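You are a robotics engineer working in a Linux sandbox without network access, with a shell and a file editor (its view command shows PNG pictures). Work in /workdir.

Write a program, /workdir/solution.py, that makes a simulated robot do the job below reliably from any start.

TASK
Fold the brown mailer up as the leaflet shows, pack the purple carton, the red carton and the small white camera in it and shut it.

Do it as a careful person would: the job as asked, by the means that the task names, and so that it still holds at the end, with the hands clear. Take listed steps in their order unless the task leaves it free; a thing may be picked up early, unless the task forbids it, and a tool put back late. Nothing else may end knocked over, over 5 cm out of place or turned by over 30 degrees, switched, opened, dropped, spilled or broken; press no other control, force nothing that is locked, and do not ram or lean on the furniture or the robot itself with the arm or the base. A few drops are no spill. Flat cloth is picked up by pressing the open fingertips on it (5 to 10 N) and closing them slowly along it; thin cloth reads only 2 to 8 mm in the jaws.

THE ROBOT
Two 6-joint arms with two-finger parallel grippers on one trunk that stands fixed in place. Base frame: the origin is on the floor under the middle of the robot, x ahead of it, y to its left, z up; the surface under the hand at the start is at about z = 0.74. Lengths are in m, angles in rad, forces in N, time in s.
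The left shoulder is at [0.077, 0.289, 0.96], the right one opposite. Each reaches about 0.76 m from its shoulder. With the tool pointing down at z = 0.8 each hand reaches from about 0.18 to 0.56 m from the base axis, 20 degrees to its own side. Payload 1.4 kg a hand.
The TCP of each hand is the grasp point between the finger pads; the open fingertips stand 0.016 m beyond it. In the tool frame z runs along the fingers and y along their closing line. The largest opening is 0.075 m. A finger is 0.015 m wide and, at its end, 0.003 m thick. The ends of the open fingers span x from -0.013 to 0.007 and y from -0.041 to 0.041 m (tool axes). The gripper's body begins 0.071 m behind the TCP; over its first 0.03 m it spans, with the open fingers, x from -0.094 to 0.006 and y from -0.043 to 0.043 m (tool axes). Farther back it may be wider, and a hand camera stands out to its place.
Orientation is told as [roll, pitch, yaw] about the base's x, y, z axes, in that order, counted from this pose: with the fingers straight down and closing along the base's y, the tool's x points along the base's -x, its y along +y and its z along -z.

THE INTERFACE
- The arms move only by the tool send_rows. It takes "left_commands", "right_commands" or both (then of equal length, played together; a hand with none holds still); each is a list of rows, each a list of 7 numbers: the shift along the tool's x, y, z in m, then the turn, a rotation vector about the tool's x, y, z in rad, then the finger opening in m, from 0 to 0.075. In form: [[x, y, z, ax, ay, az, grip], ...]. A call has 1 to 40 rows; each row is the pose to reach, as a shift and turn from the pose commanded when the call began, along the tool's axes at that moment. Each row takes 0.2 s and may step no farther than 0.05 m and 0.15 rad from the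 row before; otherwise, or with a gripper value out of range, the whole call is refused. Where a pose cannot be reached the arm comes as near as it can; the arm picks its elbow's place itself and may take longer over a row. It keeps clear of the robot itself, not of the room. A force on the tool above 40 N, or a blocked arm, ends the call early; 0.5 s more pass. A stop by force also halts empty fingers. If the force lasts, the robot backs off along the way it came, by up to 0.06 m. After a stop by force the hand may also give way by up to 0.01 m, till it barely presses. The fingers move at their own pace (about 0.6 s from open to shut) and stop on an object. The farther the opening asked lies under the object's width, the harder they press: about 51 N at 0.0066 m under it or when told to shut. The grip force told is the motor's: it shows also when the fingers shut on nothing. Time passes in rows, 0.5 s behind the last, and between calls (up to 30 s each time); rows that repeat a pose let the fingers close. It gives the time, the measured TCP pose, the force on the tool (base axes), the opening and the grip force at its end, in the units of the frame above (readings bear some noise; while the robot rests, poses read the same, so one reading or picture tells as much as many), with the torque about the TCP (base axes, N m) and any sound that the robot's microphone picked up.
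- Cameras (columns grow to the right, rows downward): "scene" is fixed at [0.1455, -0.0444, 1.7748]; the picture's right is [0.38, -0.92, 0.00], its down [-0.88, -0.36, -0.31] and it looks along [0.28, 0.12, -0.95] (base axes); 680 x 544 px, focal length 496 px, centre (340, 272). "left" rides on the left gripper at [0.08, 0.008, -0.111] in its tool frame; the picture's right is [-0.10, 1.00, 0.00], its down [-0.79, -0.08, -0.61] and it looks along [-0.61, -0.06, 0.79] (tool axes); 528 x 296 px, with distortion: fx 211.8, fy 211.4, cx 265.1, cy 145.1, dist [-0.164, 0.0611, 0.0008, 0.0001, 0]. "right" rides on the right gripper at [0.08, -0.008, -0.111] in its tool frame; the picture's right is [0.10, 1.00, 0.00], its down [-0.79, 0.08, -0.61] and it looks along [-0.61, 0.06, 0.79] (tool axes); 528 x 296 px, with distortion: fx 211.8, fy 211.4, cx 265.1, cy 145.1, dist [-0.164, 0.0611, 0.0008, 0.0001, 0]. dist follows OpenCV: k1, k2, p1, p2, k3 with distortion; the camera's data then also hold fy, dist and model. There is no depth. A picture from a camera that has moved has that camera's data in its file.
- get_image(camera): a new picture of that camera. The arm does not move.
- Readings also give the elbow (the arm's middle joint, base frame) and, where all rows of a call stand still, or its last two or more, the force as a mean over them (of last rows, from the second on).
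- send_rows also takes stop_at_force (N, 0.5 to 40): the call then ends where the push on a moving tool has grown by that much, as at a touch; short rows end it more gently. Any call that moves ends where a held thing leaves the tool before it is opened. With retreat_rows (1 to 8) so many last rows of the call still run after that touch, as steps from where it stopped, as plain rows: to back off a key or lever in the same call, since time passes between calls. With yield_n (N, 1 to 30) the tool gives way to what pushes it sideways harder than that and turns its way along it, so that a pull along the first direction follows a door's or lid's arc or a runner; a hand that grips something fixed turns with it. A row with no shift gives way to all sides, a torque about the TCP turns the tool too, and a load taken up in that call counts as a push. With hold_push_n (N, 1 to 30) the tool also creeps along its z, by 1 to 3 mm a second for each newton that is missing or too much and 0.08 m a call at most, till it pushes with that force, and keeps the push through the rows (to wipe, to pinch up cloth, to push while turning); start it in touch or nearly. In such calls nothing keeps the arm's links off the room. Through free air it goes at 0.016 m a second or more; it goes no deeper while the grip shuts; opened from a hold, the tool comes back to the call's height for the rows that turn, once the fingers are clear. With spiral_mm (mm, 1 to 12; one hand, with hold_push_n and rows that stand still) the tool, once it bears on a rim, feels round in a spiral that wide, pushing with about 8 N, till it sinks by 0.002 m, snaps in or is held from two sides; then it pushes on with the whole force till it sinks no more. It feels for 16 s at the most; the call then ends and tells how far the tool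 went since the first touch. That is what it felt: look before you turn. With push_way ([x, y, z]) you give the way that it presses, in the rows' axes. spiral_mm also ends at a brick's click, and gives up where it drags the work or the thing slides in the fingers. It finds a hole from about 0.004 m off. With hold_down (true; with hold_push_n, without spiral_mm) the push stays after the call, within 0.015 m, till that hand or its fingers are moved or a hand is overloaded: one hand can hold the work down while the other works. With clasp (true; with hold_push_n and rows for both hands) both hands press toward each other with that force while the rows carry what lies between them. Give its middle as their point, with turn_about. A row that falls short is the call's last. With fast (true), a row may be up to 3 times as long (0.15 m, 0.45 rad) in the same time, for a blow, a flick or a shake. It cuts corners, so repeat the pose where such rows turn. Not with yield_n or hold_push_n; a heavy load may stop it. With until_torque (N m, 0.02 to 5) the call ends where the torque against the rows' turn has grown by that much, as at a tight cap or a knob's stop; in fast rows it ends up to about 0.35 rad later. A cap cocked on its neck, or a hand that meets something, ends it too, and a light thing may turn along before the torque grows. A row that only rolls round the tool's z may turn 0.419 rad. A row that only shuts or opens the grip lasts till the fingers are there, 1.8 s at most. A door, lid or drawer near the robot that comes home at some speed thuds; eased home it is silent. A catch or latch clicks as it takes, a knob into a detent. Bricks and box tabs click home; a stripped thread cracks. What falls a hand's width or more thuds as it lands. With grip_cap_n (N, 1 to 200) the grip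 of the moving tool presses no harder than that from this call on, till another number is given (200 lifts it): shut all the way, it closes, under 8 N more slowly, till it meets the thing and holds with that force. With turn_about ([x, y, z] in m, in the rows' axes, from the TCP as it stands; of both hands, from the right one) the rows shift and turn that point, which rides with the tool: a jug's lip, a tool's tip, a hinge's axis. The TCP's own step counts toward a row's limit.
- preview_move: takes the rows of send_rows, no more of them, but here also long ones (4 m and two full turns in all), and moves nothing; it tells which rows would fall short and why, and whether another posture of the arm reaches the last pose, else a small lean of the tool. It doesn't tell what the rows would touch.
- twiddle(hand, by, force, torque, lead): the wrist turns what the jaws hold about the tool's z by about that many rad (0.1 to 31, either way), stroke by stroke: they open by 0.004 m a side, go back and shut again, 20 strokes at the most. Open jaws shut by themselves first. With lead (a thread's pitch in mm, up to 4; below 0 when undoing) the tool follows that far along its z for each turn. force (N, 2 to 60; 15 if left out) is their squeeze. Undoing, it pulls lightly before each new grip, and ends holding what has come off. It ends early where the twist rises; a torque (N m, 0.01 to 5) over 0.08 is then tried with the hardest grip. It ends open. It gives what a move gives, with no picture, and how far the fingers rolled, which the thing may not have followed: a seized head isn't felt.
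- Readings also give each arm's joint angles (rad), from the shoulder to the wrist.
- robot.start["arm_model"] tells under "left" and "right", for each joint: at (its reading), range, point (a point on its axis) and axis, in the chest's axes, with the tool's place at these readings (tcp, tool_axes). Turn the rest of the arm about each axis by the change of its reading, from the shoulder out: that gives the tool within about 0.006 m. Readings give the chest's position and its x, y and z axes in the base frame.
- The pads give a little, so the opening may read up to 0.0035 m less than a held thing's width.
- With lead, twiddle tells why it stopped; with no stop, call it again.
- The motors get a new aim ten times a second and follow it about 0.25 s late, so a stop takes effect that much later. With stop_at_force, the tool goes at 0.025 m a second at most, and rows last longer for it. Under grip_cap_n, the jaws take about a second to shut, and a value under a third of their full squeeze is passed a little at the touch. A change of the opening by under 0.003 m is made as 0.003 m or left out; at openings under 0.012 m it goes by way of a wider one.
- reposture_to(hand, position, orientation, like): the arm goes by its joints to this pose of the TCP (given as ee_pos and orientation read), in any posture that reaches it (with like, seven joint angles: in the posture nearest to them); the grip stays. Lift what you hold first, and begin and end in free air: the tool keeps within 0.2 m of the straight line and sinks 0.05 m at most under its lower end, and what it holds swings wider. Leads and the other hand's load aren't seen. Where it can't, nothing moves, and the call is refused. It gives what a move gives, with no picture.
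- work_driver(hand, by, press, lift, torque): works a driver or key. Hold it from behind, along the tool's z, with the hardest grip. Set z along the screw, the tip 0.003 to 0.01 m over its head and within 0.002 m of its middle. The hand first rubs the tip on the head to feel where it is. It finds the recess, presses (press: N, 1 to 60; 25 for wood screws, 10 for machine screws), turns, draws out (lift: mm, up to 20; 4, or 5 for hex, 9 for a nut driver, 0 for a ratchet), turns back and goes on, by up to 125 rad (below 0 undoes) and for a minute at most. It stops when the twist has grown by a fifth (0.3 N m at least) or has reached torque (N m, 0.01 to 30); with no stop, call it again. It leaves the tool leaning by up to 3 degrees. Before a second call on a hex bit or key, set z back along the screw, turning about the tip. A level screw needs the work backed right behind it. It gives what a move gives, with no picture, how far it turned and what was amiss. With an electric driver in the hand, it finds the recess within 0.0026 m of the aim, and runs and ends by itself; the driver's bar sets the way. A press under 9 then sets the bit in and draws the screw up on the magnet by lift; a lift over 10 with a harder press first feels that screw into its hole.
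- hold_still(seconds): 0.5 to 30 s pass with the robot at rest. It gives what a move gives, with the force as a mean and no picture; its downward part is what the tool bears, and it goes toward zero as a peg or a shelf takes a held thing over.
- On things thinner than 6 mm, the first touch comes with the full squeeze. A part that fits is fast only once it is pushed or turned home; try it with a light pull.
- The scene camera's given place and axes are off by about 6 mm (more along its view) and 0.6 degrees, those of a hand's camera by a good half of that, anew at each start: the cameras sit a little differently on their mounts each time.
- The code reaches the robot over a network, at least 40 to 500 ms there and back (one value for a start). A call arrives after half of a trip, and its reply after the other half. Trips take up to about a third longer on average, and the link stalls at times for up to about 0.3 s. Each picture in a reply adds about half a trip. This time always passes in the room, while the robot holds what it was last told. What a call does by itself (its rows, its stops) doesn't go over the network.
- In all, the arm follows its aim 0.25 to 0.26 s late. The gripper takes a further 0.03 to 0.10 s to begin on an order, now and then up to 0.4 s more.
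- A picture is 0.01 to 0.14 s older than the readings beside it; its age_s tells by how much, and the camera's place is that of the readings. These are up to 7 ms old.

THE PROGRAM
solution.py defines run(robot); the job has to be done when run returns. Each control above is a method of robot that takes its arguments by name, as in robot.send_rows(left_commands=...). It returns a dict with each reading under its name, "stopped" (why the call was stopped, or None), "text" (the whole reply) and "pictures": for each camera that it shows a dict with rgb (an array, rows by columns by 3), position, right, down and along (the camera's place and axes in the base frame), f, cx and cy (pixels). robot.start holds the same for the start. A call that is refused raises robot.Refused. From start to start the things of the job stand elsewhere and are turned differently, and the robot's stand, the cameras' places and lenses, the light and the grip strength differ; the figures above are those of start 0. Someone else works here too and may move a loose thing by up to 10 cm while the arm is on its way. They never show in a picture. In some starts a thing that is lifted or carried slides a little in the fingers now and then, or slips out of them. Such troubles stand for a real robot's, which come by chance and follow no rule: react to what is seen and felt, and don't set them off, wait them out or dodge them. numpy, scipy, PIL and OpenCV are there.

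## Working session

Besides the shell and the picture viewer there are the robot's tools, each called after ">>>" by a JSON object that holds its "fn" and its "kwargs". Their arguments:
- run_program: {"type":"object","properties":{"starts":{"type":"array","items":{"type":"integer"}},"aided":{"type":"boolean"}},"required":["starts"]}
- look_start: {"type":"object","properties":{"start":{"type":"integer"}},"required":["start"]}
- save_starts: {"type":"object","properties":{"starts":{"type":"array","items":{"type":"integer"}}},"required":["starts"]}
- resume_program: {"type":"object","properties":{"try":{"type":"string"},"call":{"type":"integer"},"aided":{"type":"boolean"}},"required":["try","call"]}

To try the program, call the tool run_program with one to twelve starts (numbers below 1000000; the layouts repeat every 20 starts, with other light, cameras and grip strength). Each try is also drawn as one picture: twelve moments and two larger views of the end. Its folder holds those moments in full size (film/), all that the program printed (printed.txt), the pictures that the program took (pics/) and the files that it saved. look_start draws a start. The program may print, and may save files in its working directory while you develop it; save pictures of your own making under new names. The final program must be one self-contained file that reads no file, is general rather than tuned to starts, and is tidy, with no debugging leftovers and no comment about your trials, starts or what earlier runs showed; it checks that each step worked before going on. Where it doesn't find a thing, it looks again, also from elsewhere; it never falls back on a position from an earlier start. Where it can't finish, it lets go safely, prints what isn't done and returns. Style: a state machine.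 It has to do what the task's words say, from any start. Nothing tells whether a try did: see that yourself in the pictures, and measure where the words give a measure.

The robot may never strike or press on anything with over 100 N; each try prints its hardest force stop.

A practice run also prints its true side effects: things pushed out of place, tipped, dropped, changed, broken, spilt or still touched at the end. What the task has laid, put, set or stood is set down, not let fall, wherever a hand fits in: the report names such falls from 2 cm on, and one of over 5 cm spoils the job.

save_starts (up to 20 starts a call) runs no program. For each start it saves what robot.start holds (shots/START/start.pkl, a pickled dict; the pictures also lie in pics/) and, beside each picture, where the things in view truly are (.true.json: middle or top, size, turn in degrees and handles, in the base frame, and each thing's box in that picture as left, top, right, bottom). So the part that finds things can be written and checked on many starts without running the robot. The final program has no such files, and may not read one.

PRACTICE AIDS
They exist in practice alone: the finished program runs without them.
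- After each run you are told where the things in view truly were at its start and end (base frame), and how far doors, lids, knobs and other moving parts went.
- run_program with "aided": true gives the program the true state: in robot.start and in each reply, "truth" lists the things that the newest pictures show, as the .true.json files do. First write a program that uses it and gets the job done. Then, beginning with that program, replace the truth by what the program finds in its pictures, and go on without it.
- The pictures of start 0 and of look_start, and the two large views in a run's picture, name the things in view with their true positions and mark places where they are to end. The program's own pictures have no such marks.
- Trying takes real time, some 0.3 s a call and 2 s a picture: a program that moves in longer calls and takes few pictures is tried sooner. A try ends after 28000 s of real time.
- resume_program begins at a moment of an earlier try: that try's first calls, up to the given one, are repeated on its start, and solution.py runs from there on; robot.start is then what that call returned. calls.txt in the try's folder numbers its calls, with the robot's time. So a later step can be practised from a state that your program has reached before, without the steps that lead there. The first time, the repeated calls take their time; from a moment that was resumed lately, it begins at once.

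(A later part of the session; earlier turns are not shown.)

```bash
cd /workdir && cat src/g_pack.py src/h_lid.py src/i_job.py
```

```text
# ---------------------------------------------------------------- packing

class Thing(NamedTuple):
    name: str
    side: str           # the hand that takes it
    size: Sequence      # length, width and height in mm
    floor: float        # the height it is set down at


THINGS = [Thing("purple carton", "right", (75, 48, 16), CARD), Thing("red carton", "right", (75, 48, 16), CARD + 16),
          Thing("small white camera", "left", (62, 52, 28), CARD)]
SOFT = 9        # N of grip for the things
PITCH = 32      # the fingers' tilt while they hold a thing, which keeps the hand clear of the lid


BESIDE = Way((-30, 185, 118), (PITCH, 0, 0), 72)
STAGE = (60, 190)       # where a thing is laid down for a better grasp
HULL = np.array([(88, 0, -121, 24), (-20, 0, -70, 62), (-80, 0, -70, 56), (-44, 0, -170, 40), (-44, 0, -240, 48)]) * MM    # balls


class Packer(Folder):
    def footprint(self, hand, thing, place):
        """Points round the foot of a thing, on the mailer and told for the left side, in mm."""
        square = [(a, b) for a, b in product(np.linspace(-0.5, 0.5, 9), repeat=2) if max(abs(a), abs(b)) == 0.5]
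        return carry(inverse(self.box) @ place, np.pad(square, ((0, 0), (0, 1))) * thing.size * MM) / MM * (1, hand.sign, 1)

    def has_room(self, hand, target):
        """Whether the hand reaches a pose clear of the mailer, and with its camera over the lane that the blank took up."""
        balls = carry(target, HULL[:, :3])
        u, v, _ = carry(inverse(self.box), balls).T
        beside = np.hypot(np.maximum(np.abs(u) - 0.07, 0), np.maximum(np.abs(v) - 0.1, 0)) > HULL[:, 3]
        in_lane = hand.sign * (balls[0, 1] - self.lane) < 0.268 or balls[0, 2] > TABLE + 0.115
        return beside.all() and in_lane and hand.reaches(target)

    def choose_grasp(self, hand, thing, place):
        """The best grasp for which there is room, and whether it suits packing."""
        options = product((0, 8, -8, 16, -16, 24, -24), (PITCH, PITCH + 6, PITCH + 12, PITCH + 18), (0, -18))
        for skew, pitch, shift in sorted(options, key=lambda o: abs(o[0]) / 8 + (o[1] - PITCH) / 7 - o[2] / 6):
            turn = skew * DEG
            grasp = Way((shift, 0, 2 + thing.size[2] / 4), (pitch * np.cos(turn), -pitch * np.sin(turn), skew), 72)
            if all(self.has_room(hand, way.within(place, hand.sign)[0]) for way in (grasp, grasp.back(65), grasp.back(90).up(30))):
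                return grasp, abs(skew) <= 8 and pitch <= PITCH + 6 and not shift
        raise Trouble(f"there is no room to grasp the {thing.name}")

    def take(self, hand, thing):
        """Pick a thing up, with a second look from just above it. Returns the grasp and whether it suits packing, if it holds."""
        place = self.find(hand, thing)
        for _ in range(4):
            grasp, suits = self.choose_grasp(hand, thing, place)
            self.go({hand: [grasp.back(90).up(30), grasp.back(65)]}, frame=place)
            before, place = place, self.find(hand, thing)
            if np.linalg.norm(gap(before, place)[:3]) < 0.012:
                break
            self.go({hand: [grasp.back(90).up(30)]}, frame=before)
        self.go({hand: [grasp.back(40), grasp]}, 0.07, place)
        self.trace(hand, ['at'], grasp, 0)
        held = grasp._replace(opening=30)
        self.go({hand: [held]}, 0.06, place, grip_cap_n=SOFT, rest=4)
        self.trace(hand, ['shut'], grasp, 0)
        self.go({hand: [held.up(12)] + suits * [held.back(90).up(30)]}, 0.12, place, tries=1)
        return (held, suits) if self.holds(hand, thing) else (None, False)

    @staticmethod
    def holds(hand, thing):
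        return -5 < hand.width / MM - thing.size[1] < 14

    def set_down(self, hand, spot, opening):
        self.go({hand: [spot, spot._replace(push=-3 * UP)]}, 0.04)
        self.trace(hand, ['down'], spot, 0)
        free = spot._replace(opening=opening)
        self.go({hand: [spot, free, free]}, 0.06)
        return free

    def lay_nearer(self, hand, held):
        spot = held._replace(tip=np.add(held.tip, (*STAGE, 0)))
        self.go({hand: [spot.up(12)]}, 0.12, tries=1)
        self.go({hand: [self.set_down(hand, spot, 72).back(30).up(90)]})

    def put_in(self, hand, thing, held):
        """Carry the held thing in between the wings and set it down."""
        spot = held._replace(tip=(7, 32, held.tip[2] + thing.floor), angles=(np.hypot(*held.angles[:2]), 0, 0))
        route = [(-50, 175, 114), (-50, 14, 112), (2, 16, 102), (7, 20, 66), (7, 32, 52)]
        self.go({hand: [spot._replace(tip=tip) for tip in route]}, 0.15, tries=1)
        self.trace(hand, ['over'], spot, 0)
        free = self.set_down(hand, spot, thing.size[1] + 8)
        self.go({hand: [free._replace(tip=tip) for tip in route[::-1]]}, 0.15)

    def pack(self, thing):
        hand = self.arms.hands[thing.side]
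        for _ in range(6):
            self.go({hand: [BESIDE]})
            held, suits = self.take(hand, thing)
            print('held', held and np.round(held.angles), suits)
            if suits:
                return self.put_in(hand, thing, held)
            if held:
                self.lay_nearer(hand, held)


# ---------------------------------------------------------------- the lid

def face(name, point, **angles):
    """A point on a panel's outer face in mm, and the direction that folds the panel further."""
    frame = panel_frames(np.eye(4), {key.replace("_", " "): angle for key, angle in {"back": 90, **angles}.items()})[name]
    return carry(frame, np.array([*point, 0]) * MM) / MM, frame[:3, 2]


# The tuck flap's way into the mailer: the lid's angle and its own, the fingers' pitch and opening, and both torques in N mm.
TUCK = np.array([(2, 0, 2, 0, 60, 0), (4, 20, 24, 0, 100, 220), (4, 40, 44, 0, 100, 220), (3, 60, 63, 0, 90, 220), (2, 78, 80, 0, 80, 220),
                 (6, 88, 74, 28, 150, 200), (12, 98, 66, 38, 220, 200), (19, 106, 58, 38, 230, 200), (27, 113, 52, 38, 230, 200),
                 (35, 120, 48, 38, 230, 200), (43, 125, 48, 38, 230, 200), (50, 122, 50, 0, 230, 140), (57, 119, 53, 0, 230, 120),
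                 (64, 116, 56, 0, 230, 110)])
PINCHED = 4     # up to this step the flap lies between the jaws


class Closer(Packer):
    def hold_wall(self, hand):
        """Pinch a side wall near the front and press the mailer to the table by it."""
        across = Way((-8, 100, 54), (52, 0, 0), 34)
        self.go({hand: [across._replace(tip=(-20, 110, 125), angles=(35, 0, 0)), across._replace(tip=(-12, 100, 86))]})
        self.go({hand: [across]}, 0.08)
        pinch = across._replace(opening=10, grip=0)
        self.go({hand: [pinch, pinch]}, grip_cap_n=200)
        self.hold(hand, pinch._replace(push=-5 * UP))

    def leave_wall(self, hand):
        here = Way(self.where(hand), (52, 0, 0), 30)
        self.go({hand: [here._replace(opening=10, grip=0)]}, 0.1)
        self.go({hand: [here, here._replace(tip=(-14, 100, 90)), here._replace(tip=(-20, 150, 115), angles=(35, 10, 0))]}, 0.12)

    def fold_wing(self, hand, last=170):
        """Fold a wing flat against the lid with a fingertip, so that it springs back to about a right angle."""

        def way(angle, extra=0.0):
            lean = np.interp(angle, (0, 20, 90, 140), (0, 6, 0, -8))
            point, onward = face("left wing", (132.5 + 42, 92 + 43), lid=lean, left_wing=angle)
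            tilt = [np.interp(angle, (0, 90, 130, 170), values) for values in ((15, 22, 45, 52), (45, 42, 25, 15))]
            force = resistance(max(angle, 0), 111) / 43 * (angle > 0) + extra
            return Way(point - 5 * onward, (*tilt, 0), push=force * onward), onward

        behind = way(-15)[0]
        self.go({hand: [behind._replace(tip=(0, 200, 130), angles=(15, 30, 0)), behind._replace(tip=(80, 195, 140)), behind]})
        self.drive(hand, way, np.linspace(10, last, 12), rigid=True)
        self.work(hand, [way(last, -0.5)[0]], 0.08, rigid=True, rest=10)
        self.note("over*")
        back = [way(angle)[0]._replace(push=(0, 0, 0)) for angle in (150, 125, 100, 75)]
        self.work(hand, back + [back[-1]._replace(tip=(-10, 170, 135), angles=(25, 20, 0))], 0.14)

    @staticmethod
    def on_lid(angle, force=0.0, clear=0.0):
        """A fingertip on the lid's outer face, and the direction that shuts the lid."""
        point, onward = face("lid", (132.5 + 62, 45), lid=angle)
        return Way(point + (3, 0, 2) - clear * onward, (3, 48, 0), push=force * onward), onward

    def tuck_in(self, hand, other):
        """Turn the tuck flap down between the jaws, then push it in with one fingertip while the other hand leans the lid."""
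        v = np.clip(-30 - hand.sign * self.box[1, 3] / MM / 2, -30, 30)

        def ways(step, radius, extras=(0, 0)):
            lid, tuck, pitch, opening, lid_torque, tuck_torque = (np.interp(step, range(len(TUCK)), column) for column in TUCK.T)
            angles = (0, 45, -90, pitch)
            point, onward = face("tuck", (252 + radius, v), lid=lid, tuck=tuck)
            if step > PINCHED:
                force = tuck_torque / radius + extras[0]
                rest = lid_torque - force * (radius + 119.5 * np.cos(tuck * DEG))
                point -= np.interp(lid + tuck - pitch, (0, 70), (0, 4.5)) * onward
                return (Way(point, angles, opening, 1, force * onward), onward), self.on_lid(lid, max(rest, 0) / 62 + extras[1])
            lever = np.cross(point - on_panel("lid", (252, v), back=90, lid=lid), OUT)
            push = (lid_torque - tuck_torque) / 120 * face("lid", (252, 0), lid=lid)[1] - 4 * UP
            pinch = Way(point + onward * CARD / 2, angles, push=push, twist=(push @ lever - tuck_torque) * OUT)
            return (pinch, 0 * UP), (self.on_lid(lid, 0, 4)[0], 0 * UP)

        pinch = ways(0, 44)[0][0]._replace(push=(0, 0, 0), twist=(0, 0, 0))
        astride = pinch._replace(opening=56)
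        self.go({hand: [((-10, 170, 190), (15, 25, -45), 56), astride._replace(tip=(50, 150, 255)), astride._replace(tip=(55, v + 35, 270))],
                 other: [((20, 190, 125), (20, 25, 0)), ((105, 170, 160), (8, 40, 0)), self.on_lid(-10, 0, 12)[0]]}, grip_cap_n=200)
        self.go({hand: [astride], other: [self.on_lid(-4, 0, 7)[0]]}, 0.08)
        self.go({hand: [pinch] * 4})
        self.trace(hand, ['pinch'], pinch, 0)
        radius, extras = self.where(hand)[2] - on_panel("lid", (252, 0), back=90)[2], np.zeros(2)
        for first in range(0, len(TUCK) - 1):
            halfway, (work, lean) = ways(first + 0.5, radius, extras), ways(first + 1, radius, extras)
            self.go({hand: [halfway[0][0], work[0]], other: [halfway[1][0], lean[0]]}, 0.06)
            lags = np.array([(work[0].tip - self.where(hand, 1)) @ work[1], (lean[0].tip - self.where(other)) @ lean[1]])
            extras = np.clip(extras + (0.08, 0.15) * np.clip(lags, -12, 15), -2, 4)
            self.trace(hand, [first + 1], work[0], extras[0])
            if first > 3: self.trace(other, [first + 1], lean[0], extras[1])
        self.note("in*")
        last = work[0]._replace(push=(0, 0, 0))
        self.go({hand: [last, last._replace(tip=last.tip + (-25, 0, 18))], other: [self.on_lid(65, 4)[0]]}, 0.06)
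        self.note("free*")
        for angle in (70, 77, 84, 92):
            self.go({other: [self.on_lid(angle, 6)[0]]}, 0.04)
            self.trace(other, [angle], self.on_lid(angle)[0], 0)
        self.go({other: [self.on_lid(92, 18)[0]]}, 0.04, rest=5)
        self.note("home*")
        self.go({other: [self.on_lid(90)[0], self.on_lid(90)[0].up(70)]}, 0.06, rest=10)
        self.note("end*")


# ---------------------------------------------------------------- the job

class Job(Closer):
    """The states of the job. Each one acts, checks what came of it and returns the state that follows."""

    def __init__(self, robot):
        super().__init__(robot)
        self.worker = self.holder = self.place = None
        self.waiting = list(THINGS)

    def swap(self):
        self.worker, self.holder = self.holder, self.worker

    def angle(self, panel):
        """The angle at which a panel of the working hand's side was last seen."""
        return self.angles.get(f"{self.worker.side} {panel}", 0)

    def check(self, panel):
        """Look at the mailer with the working hand, and return the angle of a panel."""
        name = panel if panel in PANELS else f"{self.worker.side} {panel}"
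        self.see(self.worker, name)
        return self.angles[name]

    def locate(self):
        """find the flat mailer"""
        for hand in self.both:
            self.arms.anchor(hand)
        self.box = None
        self.go({hand: [OVERVIEWS[self.attempt % len(OVERVIEWS)]] for hand in self.both}, frame=ROOM)
        sightings = self.sight()
        if len(sightings) < 2:
            return self.locate
        self.box = calibrate(self.both, sightings, blank_in(sightings[0]))
        self.go({self.left: [((380, 60, 160), (22, 0, 0), 75)], self.right: [((380, 150, 160), (22, 0, 0), 75)]},
                frame=on_table(0, self.box[1, 3], 0))
        ahead = self.sight()
        if len(ahead) < 2 or max(apart(self.box, blank_in(sighting)) for sighting in ahead) > 25:
            return self.locate
        self.box = calibrate(self.both, sightings + ahead, self.box)
        for view, place, _ in sightings + ahead:
            view.place = self.box @ place
        left, right = (free_beside(view, self.box) for view, *_ in sightings)
        self.log('free', left / MM, right / MM)
        self.lane = self.box[1, 3] + np.clip((left - right) / 2, -0.025, 0.025)
        self.place = choose_place(ahead[0][0], self.box, self.lane)
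        return self.square

    def square(self):
        """draw the flat mailer to where both hands can work on it"""
        self.go({hand: [self.towing().up(90)] for hand in self.both})
        sightings = self.sight()
        if not sightings:
            return self.locate
        before, self.box = self.box, blank_in(sightings[0])
        if apart(before, self.box) > 20:
            return self.square
        turned = self.place.copy()
        turned[0, 3] = min(self.box[0, 3], turned[0, 3])
        self.slide([turned, self.place])
        return self.survey

    def survey(self):
        """calibrate the hands on the flat mailer"""
        sightings, frame = [], self.box
        for way in SURVEY:
            self.go({hand: [way] for hand in self.both}, frame=frame)
            sightings += self.sight()
            if {view.hand for view, *_ in sightings} != set(self.both):
                return self.locate
            self.box = calibrate(self.both, sightings, self.box)
        misfit = max(apart(self.box, blank_in(sighting)) for sighting in sightings)
        self.log('misfit', misfit, 'off', apart(self.box, self.place))
        if misfit > 15:
            return self.survey
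        if apart(self.box, self.place) > 14:
            return self.square
        self.worker, self.holder = self.both[::-1] if self.box[1, 3] > 0.04 else self.both
        self.pin(self.holder, 0, 15, (0, 45, 0))
        return self.crease_side

    def crease_side(self):
        """break in the crease of a side flap while there is room for it"""
        self.go({self.worker: [((0, 250, 80), (12, 7, 0), 75, 1)]})
        raised = self.prise(self.worker, self.side_flap(self.worker))
        self.check("inner")
        if not raised:
            return self.crease_side
        return self.front_ear if "front" in self.angles else self.front_wall

    def front_wall(self):
        """stand the front wall up"""
        turning = Way((-80, 120, 130), (15, 15, -50), 30)
        self.go({self.worker: [turning, ((-110, 105, 90), (4, 16, -90), 75, -1)]})
        if self.angles.get("front", 0) > 8 or self.prise(self.worker, FRONT_WALL):
            self.turn_over(self.worker, FRONT_WALL, 138, 10)
        self.go({self.worker: [turning]})
        return self.front_ear if self.check("front") > 70 else self.front_wall

    def front_ear(self):
        """fold a front ear in"""
        self.go({self.worker: [((-70, 145, 120), (6, 0, 0), 36)]})
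        self.fold_front_ear(self.worker, 168 + 5 * self.attempt)
        return self.make_room if self.check("front ear") > 86 else self.front_ear

    def make_room(self):
        """push the things away from the edge of a back ear"""
        hand = self.worker
        for thing in THINGS:
            if thing.side == hand.side:
                self.go({hand: [BESIDE]})
                rim = self.footprint(hand, thing, self.find(hand, thing))
                inner = rim[np.abs(rim[:, 0] - 95) < 30, 1].min(initial=999)
                self.log(thing.name, 'inner edge', inner)
                if inner < 186:
                    u = rim[:, 0].mean()
                    edge = rim[np.abs(rim[:, 0] - u) < 10, 1].min()
                    self.shove(hand, u, edge - 16, edge + 194 - inner)
                    return self.make_room
        return self.back_ear

    def back_ear(self):
        """fold a back ear in"""
        self.go({self.worker: [((20, 160, 120), (15, 7, 0), 50, 1), ((80, 165, 90), (20, 7, 0), 50, 1)]})
        for _ in range(1 + self.attempt if self.angle("back ear") < 8 else 0):
            self.flick(self.worker, BACK_EAR)
        self.turn_over(self.worker, BACK_EAR, 170, 3.5)
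        if self.check("back ear") < 86:
            return self.back_ear
        return self.back_wall if self.holder.side + " back ear" in self.angles else self.change_hands

    def change_hands(self):
        """hold the mailer with the other hand"""
        self.unpin(((0, 40, 100), (0, 35, 0)), LOOK)
        self.swap()
        self.pin(self.holder, 20, 50, (0, 22, 0))
        self.see(self.worker)
        return self.crease_side

    def back_wall(self):
        """stand the back wall up"""
        hand, other = self.worker, self.holder
        stand = Way((0, 20, 4), (14, 32, -90))
        self.unpin(((5, 70, 110), (10, 20, -50)))
        self.go({other: [((5, 30, 90), (12, 25, -90)), stand.up(10)]})
        self.press(other, stand)
        self.go({hand: [((100, 110, 110), (10, 0, 0), 36)]})
        held = self.raise_back_wall(hand)
        self.unpin(((-10, 60, 90), (14, 30, -90)), ((-20, 115, 118), (20, 15, -55), 40))
        self.pinned, self.pinned_at = (hand, held), self.box
        self.swap()
        if self.check("back") < 84:
            raise Trouble("the back wall has slipped out of the fingers")
        return self.clamp

    def clamp(self):
        """set the front wall upright and hold both walls by their ears"""
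        held = self.pinned[1]
        self.hold(self.worker, self.clamp_ears(self.worker))
        self.leave_ear(self.holder, held)
        self.swap()
        self.see(self.worker, "front", "back", self.worker.side + " front ear", self.worker.side + " back ear")
        if min(self.angles["front"], self.angles["back"]) < 86:
            raise Trouble("the front and back walls do not stay upright")
        return self.side_up

    def side_up(self):
        """raise a side flap"""
        self.go({self.worker: [((-10, 160, 120), (24, 7, 0), 60, 1), ((0, 250, 80), (15, 7, 0), 60, 1)]})
        self.lift_side(self.worker)
        self.note("lifted")
        return self.side_over

    def side_over(self):
        """roll a side wall over the ears and lock it"""
        self.roll_side(self.worker)
        self.note("rolled*")
        holding = self.lock_side(self.worker)
        self.angles.update({f"{self.worker.side} {panel}": 90 for panel in ("outer", "top", "inner")})
        angles = self.pinned[1].angles
        self.hold(self.worker, holding)
        self.let_go(self.holder, angles)
        self.swap()
        self.see(self.worker)
        if self.angle("outer") < 80:
            return self.side_up
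        return self.move_out

    def move_out(self):
        """move the folded mailer to where there is room to fill and shut it"""
        hand, hold = self.pinned
        eased = hold._replace(push=-2 * UP, twist=(0, 0, 0))
        self.go({hand: [eased]}, 0.06, self.pinned_at)
        self.box = on_table(0.41, np.clip(0.02, self.lane - 0.02, self.lane + 0.02), 0)
        self.go({hand: [eased]}, 0.05, rest=2)
        self.let_go(hand, hold.angles)
        self.see(hand)
        return self.wing

    def wing(self):
        """fold a wing of the lid"""
        self.hold_wall(self.holder)
        self.see(self.worker)
        self.fold_wing(self.worker, 170 + 3 * self.attempt)
        self.leave_wall(self.holder)
        if self.check("wing") < 88:
            return self.wing
        self.swap()
        return self.wing if self.angle("wing") < 88 else self.fill

    def fill(self):
        """pack the things"""
        thing = self.waiting[0]
        self.go({hand: [BESIDE] for hand in self.both})
        self.pack(thing)
        self.see(self.arms.hands[thing.side])
        self.waiting.pop(0)
        return self.fill if self.waiting else self.shut

    def shut(self):
        """shut the lid"""
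        self.worker, self.holder = self.both if self.box[1, 3] < 0.02 else self.both[::-1]
        self.go({hand: [BESIDE] for hand in self.both})
        self.tuck_in(self.worker, self.holder)
        self.go({hand: [LOOK] for hand in self.both})
        return None if self.check("lid") > 87 else self.shut

    def run(self, state=None):
        state, visits = state or self.locate, Counter()
        while state:
            key = (state, self.worker, len(self.waiting))
            self.attempt = visits[key]
            visits[key] += 1
            if self.attempt > 3:
                raise Trouble(f"four attempts to {state.__doc__} have failed")
            self.enter(state)
            state = state()

    def enter(self, state):
        pass
```

```bash
cd /workdir && cat dev/go.py dev/dbg.py dev/mk.sh dev/s.sh dev/g.sh dev/q.sh
```

```text
# aided driver: the job with the truth in place of see() and find(); records pictures
TRACE=True; VIEWS=((200,35),); STOP=None; FROM=None; MORE=True; LAYOUT=None; CHEAT=True
SETUP=dict(box=(.385,.002,0))
LOOK_B=Way((50,170,125),(10,15,0),75); LOOK_C=Way((-15,150,125),(0,25,-80),75)
def tname(n): return {'front':'front wall','back':'back wall'}.get(n) or n
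class Go(Dev):
    looks=[]; state=''
    def log(s,*w): print('   .',*[round(float(x),1) if isinstance(x,(float,np.floating)) else x for x in w])
    def note(s,tag):
        if s.rep: return Dev.note(s,tag)
        print('  ',tag,s.news())
    def go(s,ways,*a,**k):
        try: return Dev.go(s,ways,*a,**k)
        finally:
            m=[t for t in s.arms.reply.get('truth') or [] if t['name']=='brown mailer']
            if m:
                now=np.r_[np.array(m[0]['centre'][:2])*1000,m[0]['yaw']*2.]; old=getattr(s,'lastbox',now); s.lastbox=now
                if np.abs(now-old).max()>=5 and s.state not in ('square','move_out'): print('   >> box jumped',np.round(now-old),'call',s.robot.n,*[s.tip(h) for h in s.both])
    def shoot(s,hand,tag,names=()):
        r=s.robot.get_image(camera=hand.side); T={t['name'].replace('brown mailer ',''):t for t in r.get('truth') or []}; s.tr.update(T)
        plain=lambda h:{k:(v.copy() if isinstance(v,np.ndarray) else v) for k,v in h.__dict__.items() if k!='chain'}
        s.looks.append(dict(n=s.robot.n,cam=hand.side,tag=tag,state=s.state,names=names,hands={h.side:plain(h) for h in s.both},truth=dict(s.tr),seen=list(T),box=s.box,angles=dict(s.angles),box0=getattr(s,'box0',None),tbox=s.tbox))
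        pickle.dump((s.robot.start['arm_model'],s.looks),open('looks.pkl','wb'))
        return View(r['pictures'][hand.side],hand)
    def sight(s):
        s.arms.look=lambda cam:s.shoot(s.arms.hands[cam],'sight')
        return Job.sight(s)
    def tangle(s,n):
        if s.rep: return 90 if s.state=='clamp' else s.robot.angles()[n]
        for k,t in s.tr.items():
            if k.replace(' lid wing',' wing').replace(' wall','').replace(' flap','').replace(' strip','')==n: return t['now']
        print('NO TRUTH',n,list(s.tr)); return 0
    def see(s,hand,*names):
        s.go({hand:[LOOK]})
        if not s.rep: s.shoot(hand,'A',names)
        s.refresh(); 
        if MORE and s.state not in ('crease_side','change_hands'):
            for tag,w in [('B',LOOK_B)]*(s.state=='back_ear')+[('C',LOOK_C)]*(s.state in ('front_wall','front_ear','back_wall','clamp','wing','shut')):
                s.go({hand:[w]})
                if not s.rep: s.shoot(hand,tag,names)
                s.go({hand:[LOOK]})
        for n in names: s.angles[n]=s.tangle(n)
        print('  see',hand.side,{n:round(s.angles[n]) for n in names},s.news())
    def find(s,hand,thing):
        if s.rep: b=s.robot.d.body(thing.name); return on_table(*b.xpos[:2],rotvec(b.xmat.reshape(3,3))[2])
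        s.shoot(hand,'find',(thing.name,)); t=s.tr[thing.name]; print('  found',thing.name,t['centre'],t['yaw'],'' if thing.name in s.looks[-1]['seen'] else 'NOT IN VIEW')
        return s.box0@inverse(s.tbox)@on_table(*t['centre'][:2],((t['yaw']+180)%180-90)*DEG)
    def locate(s):
        if s.rep: s.box=s.robot.base(); s.lane=s.box[1,3]; s.place=s.box; return s.survey
        n=Job.locate(s)
        if n==s.square: m=s.tr['brown mailer']; print('  box',s.box[:2,3],rotvec(s.box[:3,:3])[2]/DEG,'true',m['centre'],m['yaw']+90,'place',s.place[:2,3],rotvec(s.place[:3,:3])[2]/DEG)
        return n
    def survey(s):
        if s.rep:
            for w in SURVEY: s.go({h:[w] for h in s.both})
            s.worker,s.holder=s.both[::-1] if s.box[1,3]>.04 else s.both
            s.pin(s.holder,0,15,(0,45,0)); return s.crease_side
        pin=s.pin
        def first(*a): s.tbox=s.truebox(); s.box0=s.box; print('  belief err',gap(s.tbox,s.box)[[0,1,5]]*[1000,1000,57.3]); pin(*a)
        s.pin=first; n=Job.survey(s); del s.pin
        return n
    def enter(s,state):
        name=state.__name__; s.state=name; side=s.worker.side[0] if s.worker else ''
        tag=f'{name}_{side}{len(s.waiting) if name=="fill" else ""}{s.attempt or ""}'
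        if s.rep: print('--',tag,s.robot.report())
        else: s.who=dict(worker=s.worker and s.worker.side,waiting=len(s.waiting),clicks=s.arms.clicks); s.ck(tag)
        if STOP and tag.startswith(STOP): raise StopIteration
BOXED={'front':90,'back':90,'front ear':90,'back ear':90,'outer':90,'top':90,'inner':90}
def run(robot):
    c=Go(robot); state=None
    if c.at:
        state=getattr(c,c.state); c.waiting=THINGS[3-c.who['waiting']:]
        if c.who['worker']: c.worker=c.arms.hands[c.who['worker']]; c.holder=[h for h in c.both if h is not c.worker][0]
    if FROM:
        c.box=c.robot.base(); c.lane=c.box[1,3]; c.worker,c.holder=c.both; c.angles={n:a for n,a in c.robot.angles().items() if a}; c.go({h:[LOOK] for h in c.both}); state=getattr(c,FROM)
    try: c.run(state); print('DONE',c.news()); builtins.print('DONE')
    except StopIteration: pass
    except Trouble as e: print('TROUBLE',c.state,e,c.news()); builtins.print('TROUBLE',c.state,e)


# ---------------------------------------------------------------- development only
import builtins, pickle, time
np.set_printoptions(precision=4, suppress=True, linewidth=200)
_LOG = open('out.txt', 'w')
def print(*a): builtins.print(*a, file=_LOG, flush=True)
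def tool(az, tilt, yaw):
    return rot(np.array([np.sin(az * DEG), -np.cos(az * DEG), 0]) * tilt * DEG) @ rot_z(yaw * DEG) @ DOWN
VIEWS = ((170, 25), (90, 10)); QUIET = False; TRACE = False
RESUME = None
class Counted:
    def __init__(s, robot): s._r = robot; s.n = 0; s.start = robot.start; s.Refused = robot.Refused
    def __getattr__(s, k):
        f = getattr(s._r, k)
        def call(**a): s.n += 1; return f(**a)
        return call
class Dev(Job):
    def __init__(s, robot):
        s.rep = type(robot).__name__ == 'Rep'; s.tr = {}; s.tbox = None; s.at = None
        if not s.rep: robot = Counted(robot)
        if RESUME and not s.rep: robot.start = dict(robot.start, **RESUME['start']); robot.n = RESUME['n']
        super().__init__(robot); s.robot = robot
        if RESUME and not s.rep:
            s.at = RESUME['name']; s.__dict__.update(RESUME['cell'])
            for h in s.both: h.__dict__.update(RESUME[h.side]); h.push = np.r_[h.push, 0, 0, 0][:6]
            s.__dict__.setdefault('pinned_at', s.box)
            if isinstance(getattr(s, 'pinned', None), tuple): s.pinned = (s.arms.hands[s.pinned[0]], Way(*(s.pinned[1] if len(s.pinned) == 2 else s.pinned[1:])))
    def ck(s, name):
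        if s.rep: return
        plain = lambda v: isinstance(v, (np.ndarray, dict, float, int, str, type(None)))
        st = dict(name=name, n=s.robot.n, start={k: v for k, v in {**s.robot.start, **s.arms.reply}.items() if k not in ('pictures', 'text')}, cell={k: v for k, v in s.__dict__.items() if plain(v) and k not in ('at', 'rep')})
        if getattr(s, 'pinned', None): st['cell']['pinned'] = (s.pinned[0].side, tuple(s.pinned[1]))
        for h in s.both: st[h.side] = {k: v for k, v in h.__dict__.items() if plain(v)}
        pickle.dump(st, open(f'ck_{name}.pkl', 'wb')); print('CK', name, s.robot.n, 't=%.0f' % s.arms.reply['t'])
    def begin(s):
        if s.rep: s.box = s.robot.base()
        else:
            s.survey(); s.truth('left', 'right'); s.tbox = s.truebox(); s.box0 = s.box
    def truebox(s):
        m = s.tr['brown mailer']; yaw = (m['yaw'] + 90) * DEG
        return on_table(*m['centre'][:2], yaw)
    def refresh(s):
        if s.rep: B = s.robot.base(); s.box = on_table(B[0, 3], B[1, 3], rotvec(B[:3, :3])[2])
        else: s.box = s.box0 @ inverse(s.tbox) @ s.truebox()
    def truth(s, *cams, tag='', views=()):
        if s.rep:
            print(tag, s.robot.report())
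            if views: s.robot.snap(*views, tag=tag)
            s.tr = {k: dict(now=v) for k, v in s.robot.angles().items()}; return s.tr
        seen = {}
        for c in cams or ('scene', 'left', 'right'):
            r = s.robot.get_image(camera=c)
            for t in r.get('truth') or []: seen[t['name'].replace('brown mailer ', '')] = t
        sh = lambda n: n.replace('left ', 'l').replace('right ', 'r').replace('front ear', 'FE').replace('back ear', 'BE')
        m = seen.get('brown mailer', {})
        if tag or s.changed(seen): print(tag, '   box', m.get('centre'), m.get('yaw'), m.get('tilt'), ' '.join('%s=%.0f' % (sh(k), t['now']) for k, t in seen.items() if abs(t.get('now', 0) - s.tr.get(k, {}).get('now', 0)) >= 1))
        s.tr.update(seen); return s.tr
    def note(s, tag):
        if s.rep and QUIET and tag[:4] != 'rest': return
        s.truth(tag=tag, views=VIEWS if '*' in tag else ())
    def go(s, ways, speed=0.2, frame=None, say=False, **opts):
        st = super().go(ways, speed, frame, **opts); r = s.arms.reply; f = s.box if frame is None or isinstance(frame, dict) else frame
        extra = {k: v for k, v in r.items() if not (k.startswith(('left_', 'right_', 'chest', 'left joints', 'right joints')) or k in ('text', 't', 'truth', 'pictures', 'stopped', 'stops so far') or not v)}
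        if st or 'heard' in extra: print('   **', (st or '').replace('hand out of reach, approached as far as the arm can', 'REACH').replace('the force on the tool passed its limit', 'FORCE')[:150], extra.get('heard', ''))
        for h, v in ways.items():
            w = Way(*v[-1]); sg = h.sign
            p = carry(inverse(f) @ h.pose, np.array([0, sg * w[3] * h.width / 2, .016])) * 1000 * [1, sg, 1]
            if say or (np.linalg.norm(p - w[0]) > 12 and not (len(ways) > 1 and h is getattr(s, 'pinned', [0])[0]) and not TRACE): print('  %.0f' % r['t'], h.side[0], 'cmd', np.round(w[0]), 'err', np.round(p - w[0], 1), 'F', np.round(f[:3, :3].T @ h.force * [1, sg, 1], 1), 'w %.1f' % (h.width * 1000))
        return st
    def trace(s, h, steps, w, extra):
        if TRACE: print('   ', steps[-1] if isinstance(steps[-1], str) else round(float(steps[-1]), 1), 'err', np.round(s.where(h, w[3]) - w[0], 1), 'x%.1f w%.1f F%.0f' % (extra, h.width * 1000, h.force[2]), s.news())
    def dump(s, *names):
        B = inverse(s.truebox())
        for n in names:
            t = s.tr[n]; print('     ', n, np.round(carry(B, t['centre']) * 1000, 1), {k: v for k, v in t.items() if k not in ('name', 'box', 'centre')})
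    def changed(s, seen): return any(abs(t.get('now', 0) - s.tr.get(k, {}).get('now', 0)) >= 1 for k, t in seen.items())
    def tip(s, h, finger=0): return np.round(carry(inverse(s.box) @ h.pose, [0, h.sign * finger * h.width / 2, .016]) * 1000 * [1, h.sign, 1], 1)
    def news(s):
        if s.rep: return s.robot.report()
        now = dict(x.split('=') for x in s.live().replace('lid wing', 'W').replace('left', 'l').split(' ') if '=' in x); m = s.tr.get('brown mailer', {}); now['box'] = '%s,%s,%s' % (m['centre'][0], m['centre'][1], m['yaw']) if m else ''
        old = getattr(s, 'old', {}); s.old = {**old, **now}
        return ' '.join(f'{k}={v}' for k, v in now.items() if old.get(k) != v)
    def live(s):
        if s.rep: return s.robot.report()
        sh = lambda n: n.replace('brown mailer ', '').replace('left ', 'l').replace('right ', 'r').replace('front ear', 'FE').replace('back ear', 'BE').replace(' wall', '')
        T = s.arms.reply.get('truth') or []; m = [t for t in T if t['name'] == 'brown mailer']
        for t in T: s.tr[t['name'].replace('brown mailer ', '')] = t
        return ' '.join('%s=%.0f' % (sh(t['name']), t['now']) for t in T if abs(t.get('now', 0)) >= 1) + ''.join(' box %s %s t%s' % (t['centre'], t['yaw'], t['tilt']) for t in m)
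    def mv(s, h, pts, speed=.1, tag='', **o):
        st = Cell.go(s, {h: pts}, speed, **o); w = Way(*pts[-1])
        print(tag, np.round(w[0]), 'err', np.round(s.tip(h, w[3]) - w[0], 1), 'F', h.force * [1, h.sign, 1], 'w%.0f' % (h.width * 1000), s.live(), (st or '')[:90], *[v for k, v in s.arms.reply.items() if 'sound' in k or 'heard' in k]); return st
#!/bin/bash
# dev/mk.sh [-r RUNNUMBER CHECKPOINT] EXP...
cd /workdir; R=""
if [ "$1" = -r ]; then R=$(python3 -c "
import pickle,base64,glob,sys,zlib
f=glob.glob('runs/$2*/ck_$3.pkl')[0]; b=open(f,'rb').read()
print('import base64,zlib; RESUME=pickle.loads(zlib.decompress(base64.b64decode(%r)))'%base64.b64encode(zlib.compress(b)).decode()); print('resume try',f.split('/')[1],'call',pickle.loads(b)['n'],file=sys.stderr)"); shift 3; fi
(cat src/[a-y]_*.py dev/dbg.py; echo "$R"; cat $(for e in "$@"; do echo dev/$e.py; done)) > solution.py; python3 -m py_compile solution.py
#!/bin/bash
# compact summary of the last N runs
cd /workdir; for d in $(ls -d runs/* | tail -${1:-1}); do echo "== $d"; sed -E "s/\{.(stopped|hand out).*//" $d/out.txt | uniq | grep -E '^CK|see |TROUBLE|DONE|\*\*|box \[|belief|free|misfit' | sed -E 's/^CK ([a-z_0-9]*) ([0-9]*) t=.*/\1@\2/; s/ +/ /g; s/ see (left|right) \{([^}]*)\}.*/(\2)/; s/(left|right) //g; s/'"'"'//g' | cut -c1-${2:-130} | paste -sd' '; done
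#!/bin/bash
# compact replica summary: dev/g.sh EXP specs...
cd /workdir; python3 dev/rep.py "$@" > tmp/r.txt 2>&1
python3 - <<'P'
import re
st=''; out=''; fl={}
def flush():
    global out,fl
    print(out,' '.join(f'{k}={v}' for k,v in fl.items())); out=''; fl={}
for l in open('/workdir/tmp/r.txt'):
    for k,v in re.findall(r'!(\S+)=(-?\d+)',l): fl[st+':'+k]=min(int(v),fl.get(st+':'+k,99))
    if l.startswith('=='): flush(); out=l.strip()[:40]+' ::'
    elif l.startswith('--'): st=l.split()[1]
    elif l.startswith(('TROUBLE','DONE','Trace')) or 'Error' in l:
        if l[:25] not in out: out+=' '+l.strip()[:110]+' |'
flush()
P
#!/bin/bash
# static queries: dev/q.sh <<EOF ... (st.py preloaded)
cd /workdir; (echo "import sys; sys.path.insert(0,'/workdir/dev'); from st import *"; cat) > tmp/q_$$.py; python3 tmp/q_$$.py; rm tmp/q_$$.py
```

```bash
cd /workdir && cat dev/st.py dev/mont.py && sed -n 95,194p dev/rep.py | cut -c1-260 && dev/s.sh 5 | cut -c1-1500
```

```text
"""Static clearance checks: from st import *;  clear(y, L=(tip,angles,opening,finger,push), R=..., angles={})"""
import sys; sys.path.insert(0, '/workdir/dev')
from rep import *
import rep as _r
g = _r.load(); stance = g['stance']
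CH = {h: Chain(ST['arm_model'][h], np.array([0, 0, .96])) for h in SIDES}
def parts(h, q, w):
    ch = CH[h]; P, A, T = ch.points, ch.axes, ch.tool; L = ch.links(q); tool = L[-1] @ T
    o = {'fore': carry(L[2], cyl((P[2] + P[3]) / 2 + [0, 0, .03], P[3] - P[2], .035, .13)), 'j4': carry(L[3], cyl(P[3], A[3], .032, .035)), 'j5': carry(L[3], cyl(P[4] + unit(P[4] - P[5]) * [1, 1, 0] * .03, A[4], .03, .03))}
    for n, p in BODY.items(): o[n] = carry(tool, p * MM)
    for sg in (1, -1): o['fin' + ('+' if sg * SIDES[h] > 0 else '-')] = carry(tool, (FING[1] * MM + [0, w / 2, 0]) * [1, sg, 1])
    return o
def ik(h, box, st):
    T, w, push = stance(box, SIDES[h], *st); ch = CH[h]
    q = ch.solve(pose([.3, SIDES[h] * .2, .93], DOWN), ch.at); T0 = ch.forward(q); d = gap(T0, T)
    for f in (.34, .67, 1):
        q = ch.solve(T0 @ nudge(d * f), q)
        if q is None: return None
    qc = q + ch.jacobian(q)[1].T @ push / (KP / 1.1)
    return q, qc, w
def room(y, xt):
    yt = y - .39
    return {'shelf': boxpts((-.075, .17), (-.44, .44), (.8, .855)), 'shirts': boxpts((xt - .115, xt + .115), (yt - .095, yt + .095), (.74, .782)), 'bottles': boxpts((xt + .127, xt + .215), (yt - .043, yt + .103), (.74, .824)),
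            'tray': boxpts((xt - .123, xt + .123), (yt + .677, yt + .94), (.74, .775)), 'teal': boxpts((xt - .06, xt + .08), (yt + .72, yt + .9), (.74, .84)), 'leaflet': np.array([[xt + a, yt + b, c] for a, c in ((.28, .74), (.43, .995), (.43, .74)) for b in (.51, .94)])}
def dist(A, B, cut=.06):
    d = max((A.min(0) - B.max(0)).max(), (B.min(0) - A.max(0)).max())
    return d if d > cut else hulldist(A, B)
def clear(y, L=None, R=None, angles=None, x=.369, xt=.303, skip=()):
    """Smallest spare margin in mm (joint margin counts 200 mm/rad over 0.06) and what sets it."""
    box = on_table(x, y, 0); S = {}; res = []
    for h, st in (('left', L), ('right', R)):
        if st is None: continue
        s = ik(h, box, st)
        if s is None: return -99, h + ' no IK'
        q, qc, w = s; m = np.minimum(q - CH[h].range[:, 0], CH[h].range[:, 1] - q); res.append(((m.min() - .06) * 200, f'{h[0]} j{m.argmin() + 1}'))
        S[h] = (parts(h, q, w), parts(h, qc, w)); obs = room(y, xt)
        if angles is not None:
            F = panel_frames(box, {n: angles.get(n, angles.get(n.split(' ', 1)[-1], 0)) for n in PANELS})
            obs.update({n: carry(F[n], [[*p, z] for p in PANELS[n][3] for z in (0, CARD * MM)]) for n in PANELS if n not in skip})
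        for a, A in S[h][0].items():
            if 'fin' not in a: res.append((A[:, 2].min() * 1000 - 750, f'{h[0]}{a}~table'))
            res += [(dist(A, B) * 1000 - (8 if b not in PANELS else 2), f'{h[0]}{a}~{b}') for b, B in obs.items()]
    if len(S) == 2:
        for k in (0, 1):
            res += [(dist(A, B) * 1000 - (25 if {a, b} & {'j4', 'j5', 'fore'} else 10), f'l{a}~r{b}') for a, A in S['left'][k].items() for b, B in S['right'][k].items()]
    m, n = min(res); return round(m), n
def show(tag, ys=(-.055, .04, .135), **k): print(tag, *['%4d %-16s' % clear(y, **k) for y in ys])
import sys,cv2,glob,numpy as np,os
# usage: mont.py run scale cols [crop x0,y0,x1,y1 | -] names...
run=sys.argv[1]
d=sorted(glob.glob('/workdir/runs/*'))[-1] if run=='last' else glob.glob('/workdir/runs/%s*'%run)[0]
sc=float(sys.argv[2]); cols=int(sys.argv[3]); crop=None if sys.argv[4]=='-' else list(map(int,sys.argv[4].split(',')))
fs=[]
for n in sys.argv[5:]:
    if ':' in n:
        cam,sl=n.split(':',1); al=sorted(glob.glob(d+'/pics/*_%s.png'%cam)) if cam!='film' else sorted(glob.glob(d+'/film/*.png'))
        if ',' in sl or ':' not in sl: fs+=[al[int(i)] for i in sl.split(',') if i]
        else: fs+=al[slice(*[int(x) if x else None for x in sl.split(':')])]
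    else: fs+=sorted(glob.glob(d+'/pics/%s*.png'%n))
ims=[]
for f in fs:
    im=cv2.imread(f)
    if crop and im.shape[0]>400: im=im[crop[1]:crop[3],crop[0]:crop[2]]
    im=(255*(im/255.)**0.8).astype(np.uint8)
    ims.append((f,im))
W=int(ims[0][1].shape[1]*sc); out=[]
for f,im in ims:
    im=cv2.resize(im,(W,int(im.shape[0]*W/im.shape[1])),interpolation=cv2.INTER_CUBIC if W>im.shape[1] else cv2.INTER_AREA)
    cv2.putText(im,os.path.basename(f)[:-4],(4,14),0,0.45,(0,255,255),1); out.append(im)
rows=[]
for i in range(0,len(out),cols):
    r=out[i:i+cols]; H=max(x.shape[0] for x in r)
    r=[np.pad(x,((0,H-x.shape[0]),(0,0),(0,0))) for x in r]+[np.zeros((H,W,3),np.uint8)]*(cols-len(r))
    rows.append(np.hstack(r))
cv2.imwrite('/workdir/tmp/a.png',np.vstack(rows))
            g = s.pts(n)[:, 2].min() - TABLE
            if g < (.004 if 'fin' in n else .012): s.gaps[n + '~table'] = min(s.gaps.get(n + '~table', 99), g * 1000)
    def pts(s, n, d=None):
        b = (d or s.d).body(s.m.geom(n).bodyid[0]); return s.meshes[n] @ b.xmat.reshape(3, 3).T + b.xpos
    def clear(s): s.cons = {}; s.gaps = {}; s.peak[:] = s.d.qpos[s.qa]
    def run(s, dur, q0=None):
        m, d = s.m, s.d; n = int(round(dur / .02)); q1 = np.r_[[s.q[h] - s.ch[h].at for h in SIDES]].ravel(); f = np.zeros(6)
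        for i in range(n):
            s.u += .13 * ((q1 if q0 is None else q0 + (q1 - q0) * (i + 1) / n) - s.u); d.ctrl[:12] = s.u
            for j, h in enumerate(SIDES): s.gn[h] += np.clip(s.g[h] - s.gn[h], -.0025, .0025); d.ctrl[12 + j] = s.gn[h] / 2
            mujoco.mj_step(m, d, 10); a = d.qpos[s.qa]; p = m.qpos_spring[s.qa]
            p = np.clip(p, np.where(a > s.y0, np.maximum(.565 * (a - s.y0), 0), a - 41 * DEG), a + 41 * DEG)
            s.top = np.maximum(s.top, a); m.jnt_stiffness[s.jid] = .9 * s.My / np.maximum(15 * DEG, s.top - np.maximum(.565 * (s.top - s.y0), 0))
            for h in SIDES:
                ix = [s.names.index(f'{h} {x}') for x in ('outer', 'top', 'inner')]
                if abs(a[ix[0]] / DEG - 90) < 8 and abs(a[ix].sum() / DEG - 270) < 6: s.latched.add(h)
                if h in s.latched: p[ix] = np.pi / 2; m.jnt_stiffness[[m.joint(s.names[k]).id for k in ix]] = 4
            m.qpos_spring[s.qa] = p; s.peak = np.array([np.minimum(s.peak[0], a), np.maximum(s.peak[1], a)])
            if i % 10 == 9: s.near()
            if i % 2 == 0:
                for k in range(d.ncon):
                    g1, g2 = d.contact.geom[k]
                    if g1 == 0 and m.geom_contype[g2] == 2: continue
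                    mujoco.mj_contactForce(m, d, k, f)
                    if f[0] > .15: key = '/'.join(sorted((m.geom(g1).name, m.geom(g2).name))); s.cons[key] = max(s.cons.get(key, 0), f[0])
    def reply(s):
        r = dict(stopped=None, t=s.d.time, text='', heard='click' * (len(s.latched) > getattr(s, 'told', 0))); s.told = len(s.latched)
        for h in SIDES:
            ch = s.ch[h]; q = s.d.qpos[s.ja[h]] + ch.at; T, J = ch.jacobian(q); F = -np.linalg.solve(J.T, KP * (s.q[h] - q))
            r.update({h + '_ee_pos': T[:3, 3], h + '_orientation': Rotation.from_matrix(T[:3, :3] @ DOWN).as_euler('xyz'), h + '_joint angles': np.insert(q, 2, 0), h + '_ft_force': F[:3], h + '_grip_width': 2 * s.d.joint(h + 'f1').qpos[0]})
        return r
    def send_rows(s, left_commands=None, right_commands=None, **kw):
        rows = {h: r for h, r in (('left', left_commands), ('right', right_commands)) if r}; c0 = dict(s.cmd)
        if 'grip_cap_n' in kw:
            for h in rows: s.m.actuator_forcerange[12 + list(SIDES).index(h)] = np.array([-2, 2]) * min(50, kw['grip_cap_n'])
        for i in range(len(next(iter(rows.values())))):
            q0 = np.r_[[s.q[h] - s.ch[h].at for h in SIDES]].ravel()
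            for h, r in rows.items(): s.cmd[h] = c0[h] @ nudge(np.array(r[i][:6])); s.q[h] = s.ch[h].solve(s.cmd[h], s.q[h]); s.g[h] = r[i][6]
            s.run(.2, q0)
        s.run(.6); return s.reply()
    def reposture_to(s, hand, position, orientation):
        s.cmd[hand] = pose(position, Rotation.from_euler('xyz', orientation).as_matrix() @ DOWN); s.q[hand] = s.ch[hand].solve(s.cmd[hand], s.q[hand]); s.run(.4); return s.reply()
    def hold_still(s, seconds): s.run(seconds); return s.reply()
    def base(s): b = s.d.body('base'); return pose(b.xpos, b.xmat.reshape(3, 3))
    def angles(s): return dict(zip(s.names, s.d.qpos[s.qa] / DEG))
    def report(s):
        sh = lambda n: n.replace('left ', 'l').replace('right ', 'r').replace('front ear', 'FE').replace('back ear', 'BE')
        B = s.base(); rv = rotvec(B[:3, :3]) / DEG; a = s.d.qpos[s.qa] / DEG; lo, hi = s.peak / DEG
        t = ' '.join(f'{sh(n)}={x:.0f}' + (f'[{l:.0f}..{u:.0f}]' if max(u - x, x - l) > 4 and (u - x > 4 and x - l > 4 or True) else '') for n, x, l, u in zip(s.names, a, lo, hi) if u - l > 2)
        t = f'    box {B[0, 3] * 1000:.0f} {B[1, 3] * 1000:.0f} z{(B[2, 3] - TABLE) * 1000:.0f} yaw {rv[2]:.0f} | {t} | ' + ' '.join(f'{sh(k)}:{v:.0f}' for k, v in s.cons.items() if not (k[1:4] == 'tip' and k.endswith('/base') and v < 30) and (k[0] in 'LR' or 
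        s.clear(); return t
    def draw(s, az, el, size=330, span=.42, at=(0, 0, .08)):
        az, el = az * DEG, el * DEG; f = -np.array([np.cos(el) * np.cos(az), np.cos(el) * np.sin(az), np.sin(el)]); r = unit(np.cross(f, [0, 0, 1.])); dn = np.cross(f, r)
        c = s.base()[:3, 3] * [1, 1, 0] + [0, 0, TABLE] + at; im = np.full((size, size, 3), 245, np.uint8); zb = np.full((size, size), 1e9); X, Y = np.meshgrid(np.arange(size), np.arange(size))
        for n, p in s.meshes.items():
            if n in ('shelf', 'leaflet', 'teal') and el < 60 * DEG: continue
            b = s.d.body(s.m.geom(n).bodyid[0]); R = b.xmat.reshape(3, 3); V = (p @ R.T + b.xpos - c) @ np.array([r, dn, f]).T * size / span + [size / 2, size / 2, 0]
            for tri, eq in zip(s.hull[n].simplices, s.hull[n].equations):
                N = np.array([r, dn, f]) @ R @ eq[:3]
                if N[2] > -1e-3: continue
                mk = np.zeros((size, size), np.uint8); cv2.fillConvexPoly(mk, np.round(V[tri, :2]).astype(np.int32), 1); ys, xs = np.nonzero(mk)
                z = np.clip(V[tri[0], 2] - (N[0] * (xs - V[tri[0], 0]) + N[1] * (ys - V[tri[0], 1])) / N[2], V[tri, 2].min(), V[tri, 2].max()); ok = z < zb[ys, xs]
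                zb[ys[ok], xs[ok]] = z[ok]; im[ys[ok], xs[ok]] = np.clip(np.array(s.col[n]) * (.8 + .45 * N @ [-.45, -.6, -.5]) + 15, 0, 255)
        e = cv2.Laplacian(np.minimum(zb, 600).astype(np.float32), cv2.CV_32F); im[e > 2.5] = 0
        return im
    def snap(s, *views, tag='', **kw):
        for v in views or ((200, 35),): im = s.draw(*v, **kw); cv2.putText(im, tag, (3, 12), 0, .45, (200, 0, 0)); s.frames.append(im)
    def save(s, cols=4):
        if s.frames:
            fr = s.frames + [s.frames[0] * 0] * (-len(s.frames) % cols); cv2.imwrite('/workdir/tmp/a.png', np.vstack([np.hstack(fr[i:i + cols]) for i in range(0, len(fr), cols)]))
def load(*extra):
    import glob
    g = {}; os.chdir('/workdir/tmp')
    for f in sorted(glob.glob('/workdir/src/[a-y]_*.py')) + ['/workdir/dev/dbg.py'] + [f'/workdir/dev/{e}.py' for e in extra]: exec(compile(open(f).read(), f, 'exec'), g)
    g['print'] = print; g['PLAY'][:] = 0; g['Hand'].bend = lambda s, j, h: np.zeros(6); return g
def one(a):
    import io, contextlib, traceback
    i, spec = a; out = io.StringIO()
    with contextlib.redirect_stdout(out):
        g = load(sys.argv[1]); su = dict(g.get('SETUP', {})); b = list(su.get('box', (.355, .03, 0)))
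        for kv in spec.split(','):
            if '=' not in kv: b[1] = float(kv)
            elif kv[:2] == 's=':
                sys.path.insert(0, '/workdir/dev'); from layouts import L; T = L[int(kv[2:])]; b[1] = T['brown mailer']['centre'][1]; su['yt'] = b[1] - .39
                su['items'] = {n: ((max(T[n]['centre'][0], .485), T[n]['centre'][1], (T[n]['yaw'] + 90) * DEG), sz) for n, sz in (('purple carton', (.075, .048, .016)), ('red carton', (.075, .048, .016)), ('small white camera', (.062, .052, .028)))}
            elif kv[:2] == 'x=': b[0] = float(kv[2:])
            elif kv[:4] == 'yaw=': b[2] = float(kv[4:])
            elif kv[0].isupper(): g[kv.split('=')[0]] = eval(kv.split('=')[1])
            else: su[kv.split('=')[0]] = eval(kv.split('=')[1].replace(';', ','))
        if g.get('BOXED') and g.get('FROM') in ('wing', 'fill', 'shut') and 'angles' not in su: su['angles'] = dict(g['BOXED'], wing=0 if g['FROM'] == 'wing' else 92)
        su.update(box=b); su.setdefault('yt', b[1] - .39); r = Rep(**su); print('==', spec)
        try: g['run'](r)
        except (g['Trouble'], AssertionError) as e: print('TROUBLE', e, [f.lineno for f in traceback.extract_tb(e.__traceback__) if 'src/f' in f.filename or 'dev/r' in f.filename][1:])
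        finally:
            if i == 0: r.save(g.get('COLS', 4))
if __name__ == '__main__':
    with multiprocessing.Pool(2) as p:
        for o in p.imap(one, list(enumerate(sys.argv[2:] or ['0.04']))): print(o, end='')
== runs/064_start1
locate_@0  . free 279.0 301.0  box [0.4062 0.1266] 4.814072684467071 true [0.402, 0.128, 0.741] 4.0 place [0.385 0.1156] 0.0 square_@8 survey_@24  . misfit 1.7 off 7.9  belief err [0.5151 0.1787 0.1537] crease_side_r@45 (inner: 16) front_wall_r@60 (front: 78) front_ear_r@88 (front ear: 92) make_room_r@98 back_ear_r@102 (back ear: 99) change_hands_r@123 () crease_side_l@129 (inner: 16) front_ear_l@144 (front ear: 92) make_room_l@155 back_ear_l@157 (back ear: 99) back_wall_l@178 (back: 92) clamp_r@197  ** stopped in row 3 (hand): the force on the tool passed its limit at 40 N (t  (front: 87, back: 92, front ear: 92, back ear: 99) side_up_l@212 side_over_l@221  ** hand out of reach, approached as far as the arm can: row 2 (row 2: the arm {hand out of reach, approached as far as the arm ca  ** hand out of reach, approached as far as the arm can: row 2 (row 2: the arm {hand out of reach, approached as far as the arm ca () side_up_r@239  ** hand out of reach, approached as far as the arm can: row 2 (row 2: the arm {hand out of reach, approached as far as the arm ca  ** hand out of reach, approached as far as the arm can: row 2 (row 2: the arm {hand out of reach, approached as far as the arm ca  ** hand out of reach, approached as far as the arm can: row 2 (row 2: the arm {hand out of reach, approached as far as the arm ca  ** hand out of reach, approached as far as the arm can: row 2 (row 2: the arm {hand out of reach, approached as far as the arm ca  ** hand out of reach, approach
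== runs/064_start12
locate_@0  . free 277.0 307.0  box [0.2824 0.0295] -12.061220210079474 true [0.276, 0.034, 0.741] -11.0 place [0.4045 0.0145] -12.999999999999998 square_@8 survey_@20  . misfit 2.7 off 38.2 square_1@38 survey_1@48  . misfit 22.0 off 14.7 survey_2@66  . misfit 18.3 off 14.5 survey_3@84  . misfit 2.4 off 14.4 square_2@102 TROUBLE square four attempts to None have failed box=0.401,0.027,-102.0
== runs/064_start15
locate_@0  . free 309.0 275.0  box [0.3358 0.049 ] 6.088721603980012 true [0.322, 0.05, 0.741] 7.0 place [0.385 0.066] 0.0 square_@8 survey_@20  . misfit 2.3 off 19.7 square_1@38 survey_1@52  . misfit 2.3 off 5.2  belief err [11.9282 -5.3643 -0.5197] crease_side_r@73 (inner: 14) front_wall_r@88 (front: 78) front_ear_r@121 (front ear: 92) make_room_r@131 make_room_r1@136 back_ear_r@140 (back ear: 99) change_hands_r@161 () crease_side_l@167 (inner: 15) front_ear_l@182 (front ear: 92) make_room_l@192 back_ear_l@194 (back ear: 99) back_wall_l@215  ** stopped in row 8 (hand): the force on the tool passed its limit at 40 N (t  (back: 26) TROUBLE back_wall the back wall has slipped out of the fingers 
== runs/065_start15
back_wall_l@215 (back: 0) TROUBLE back_wall the back wall has slipped out of the fingers 
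== runs/066_start15
```

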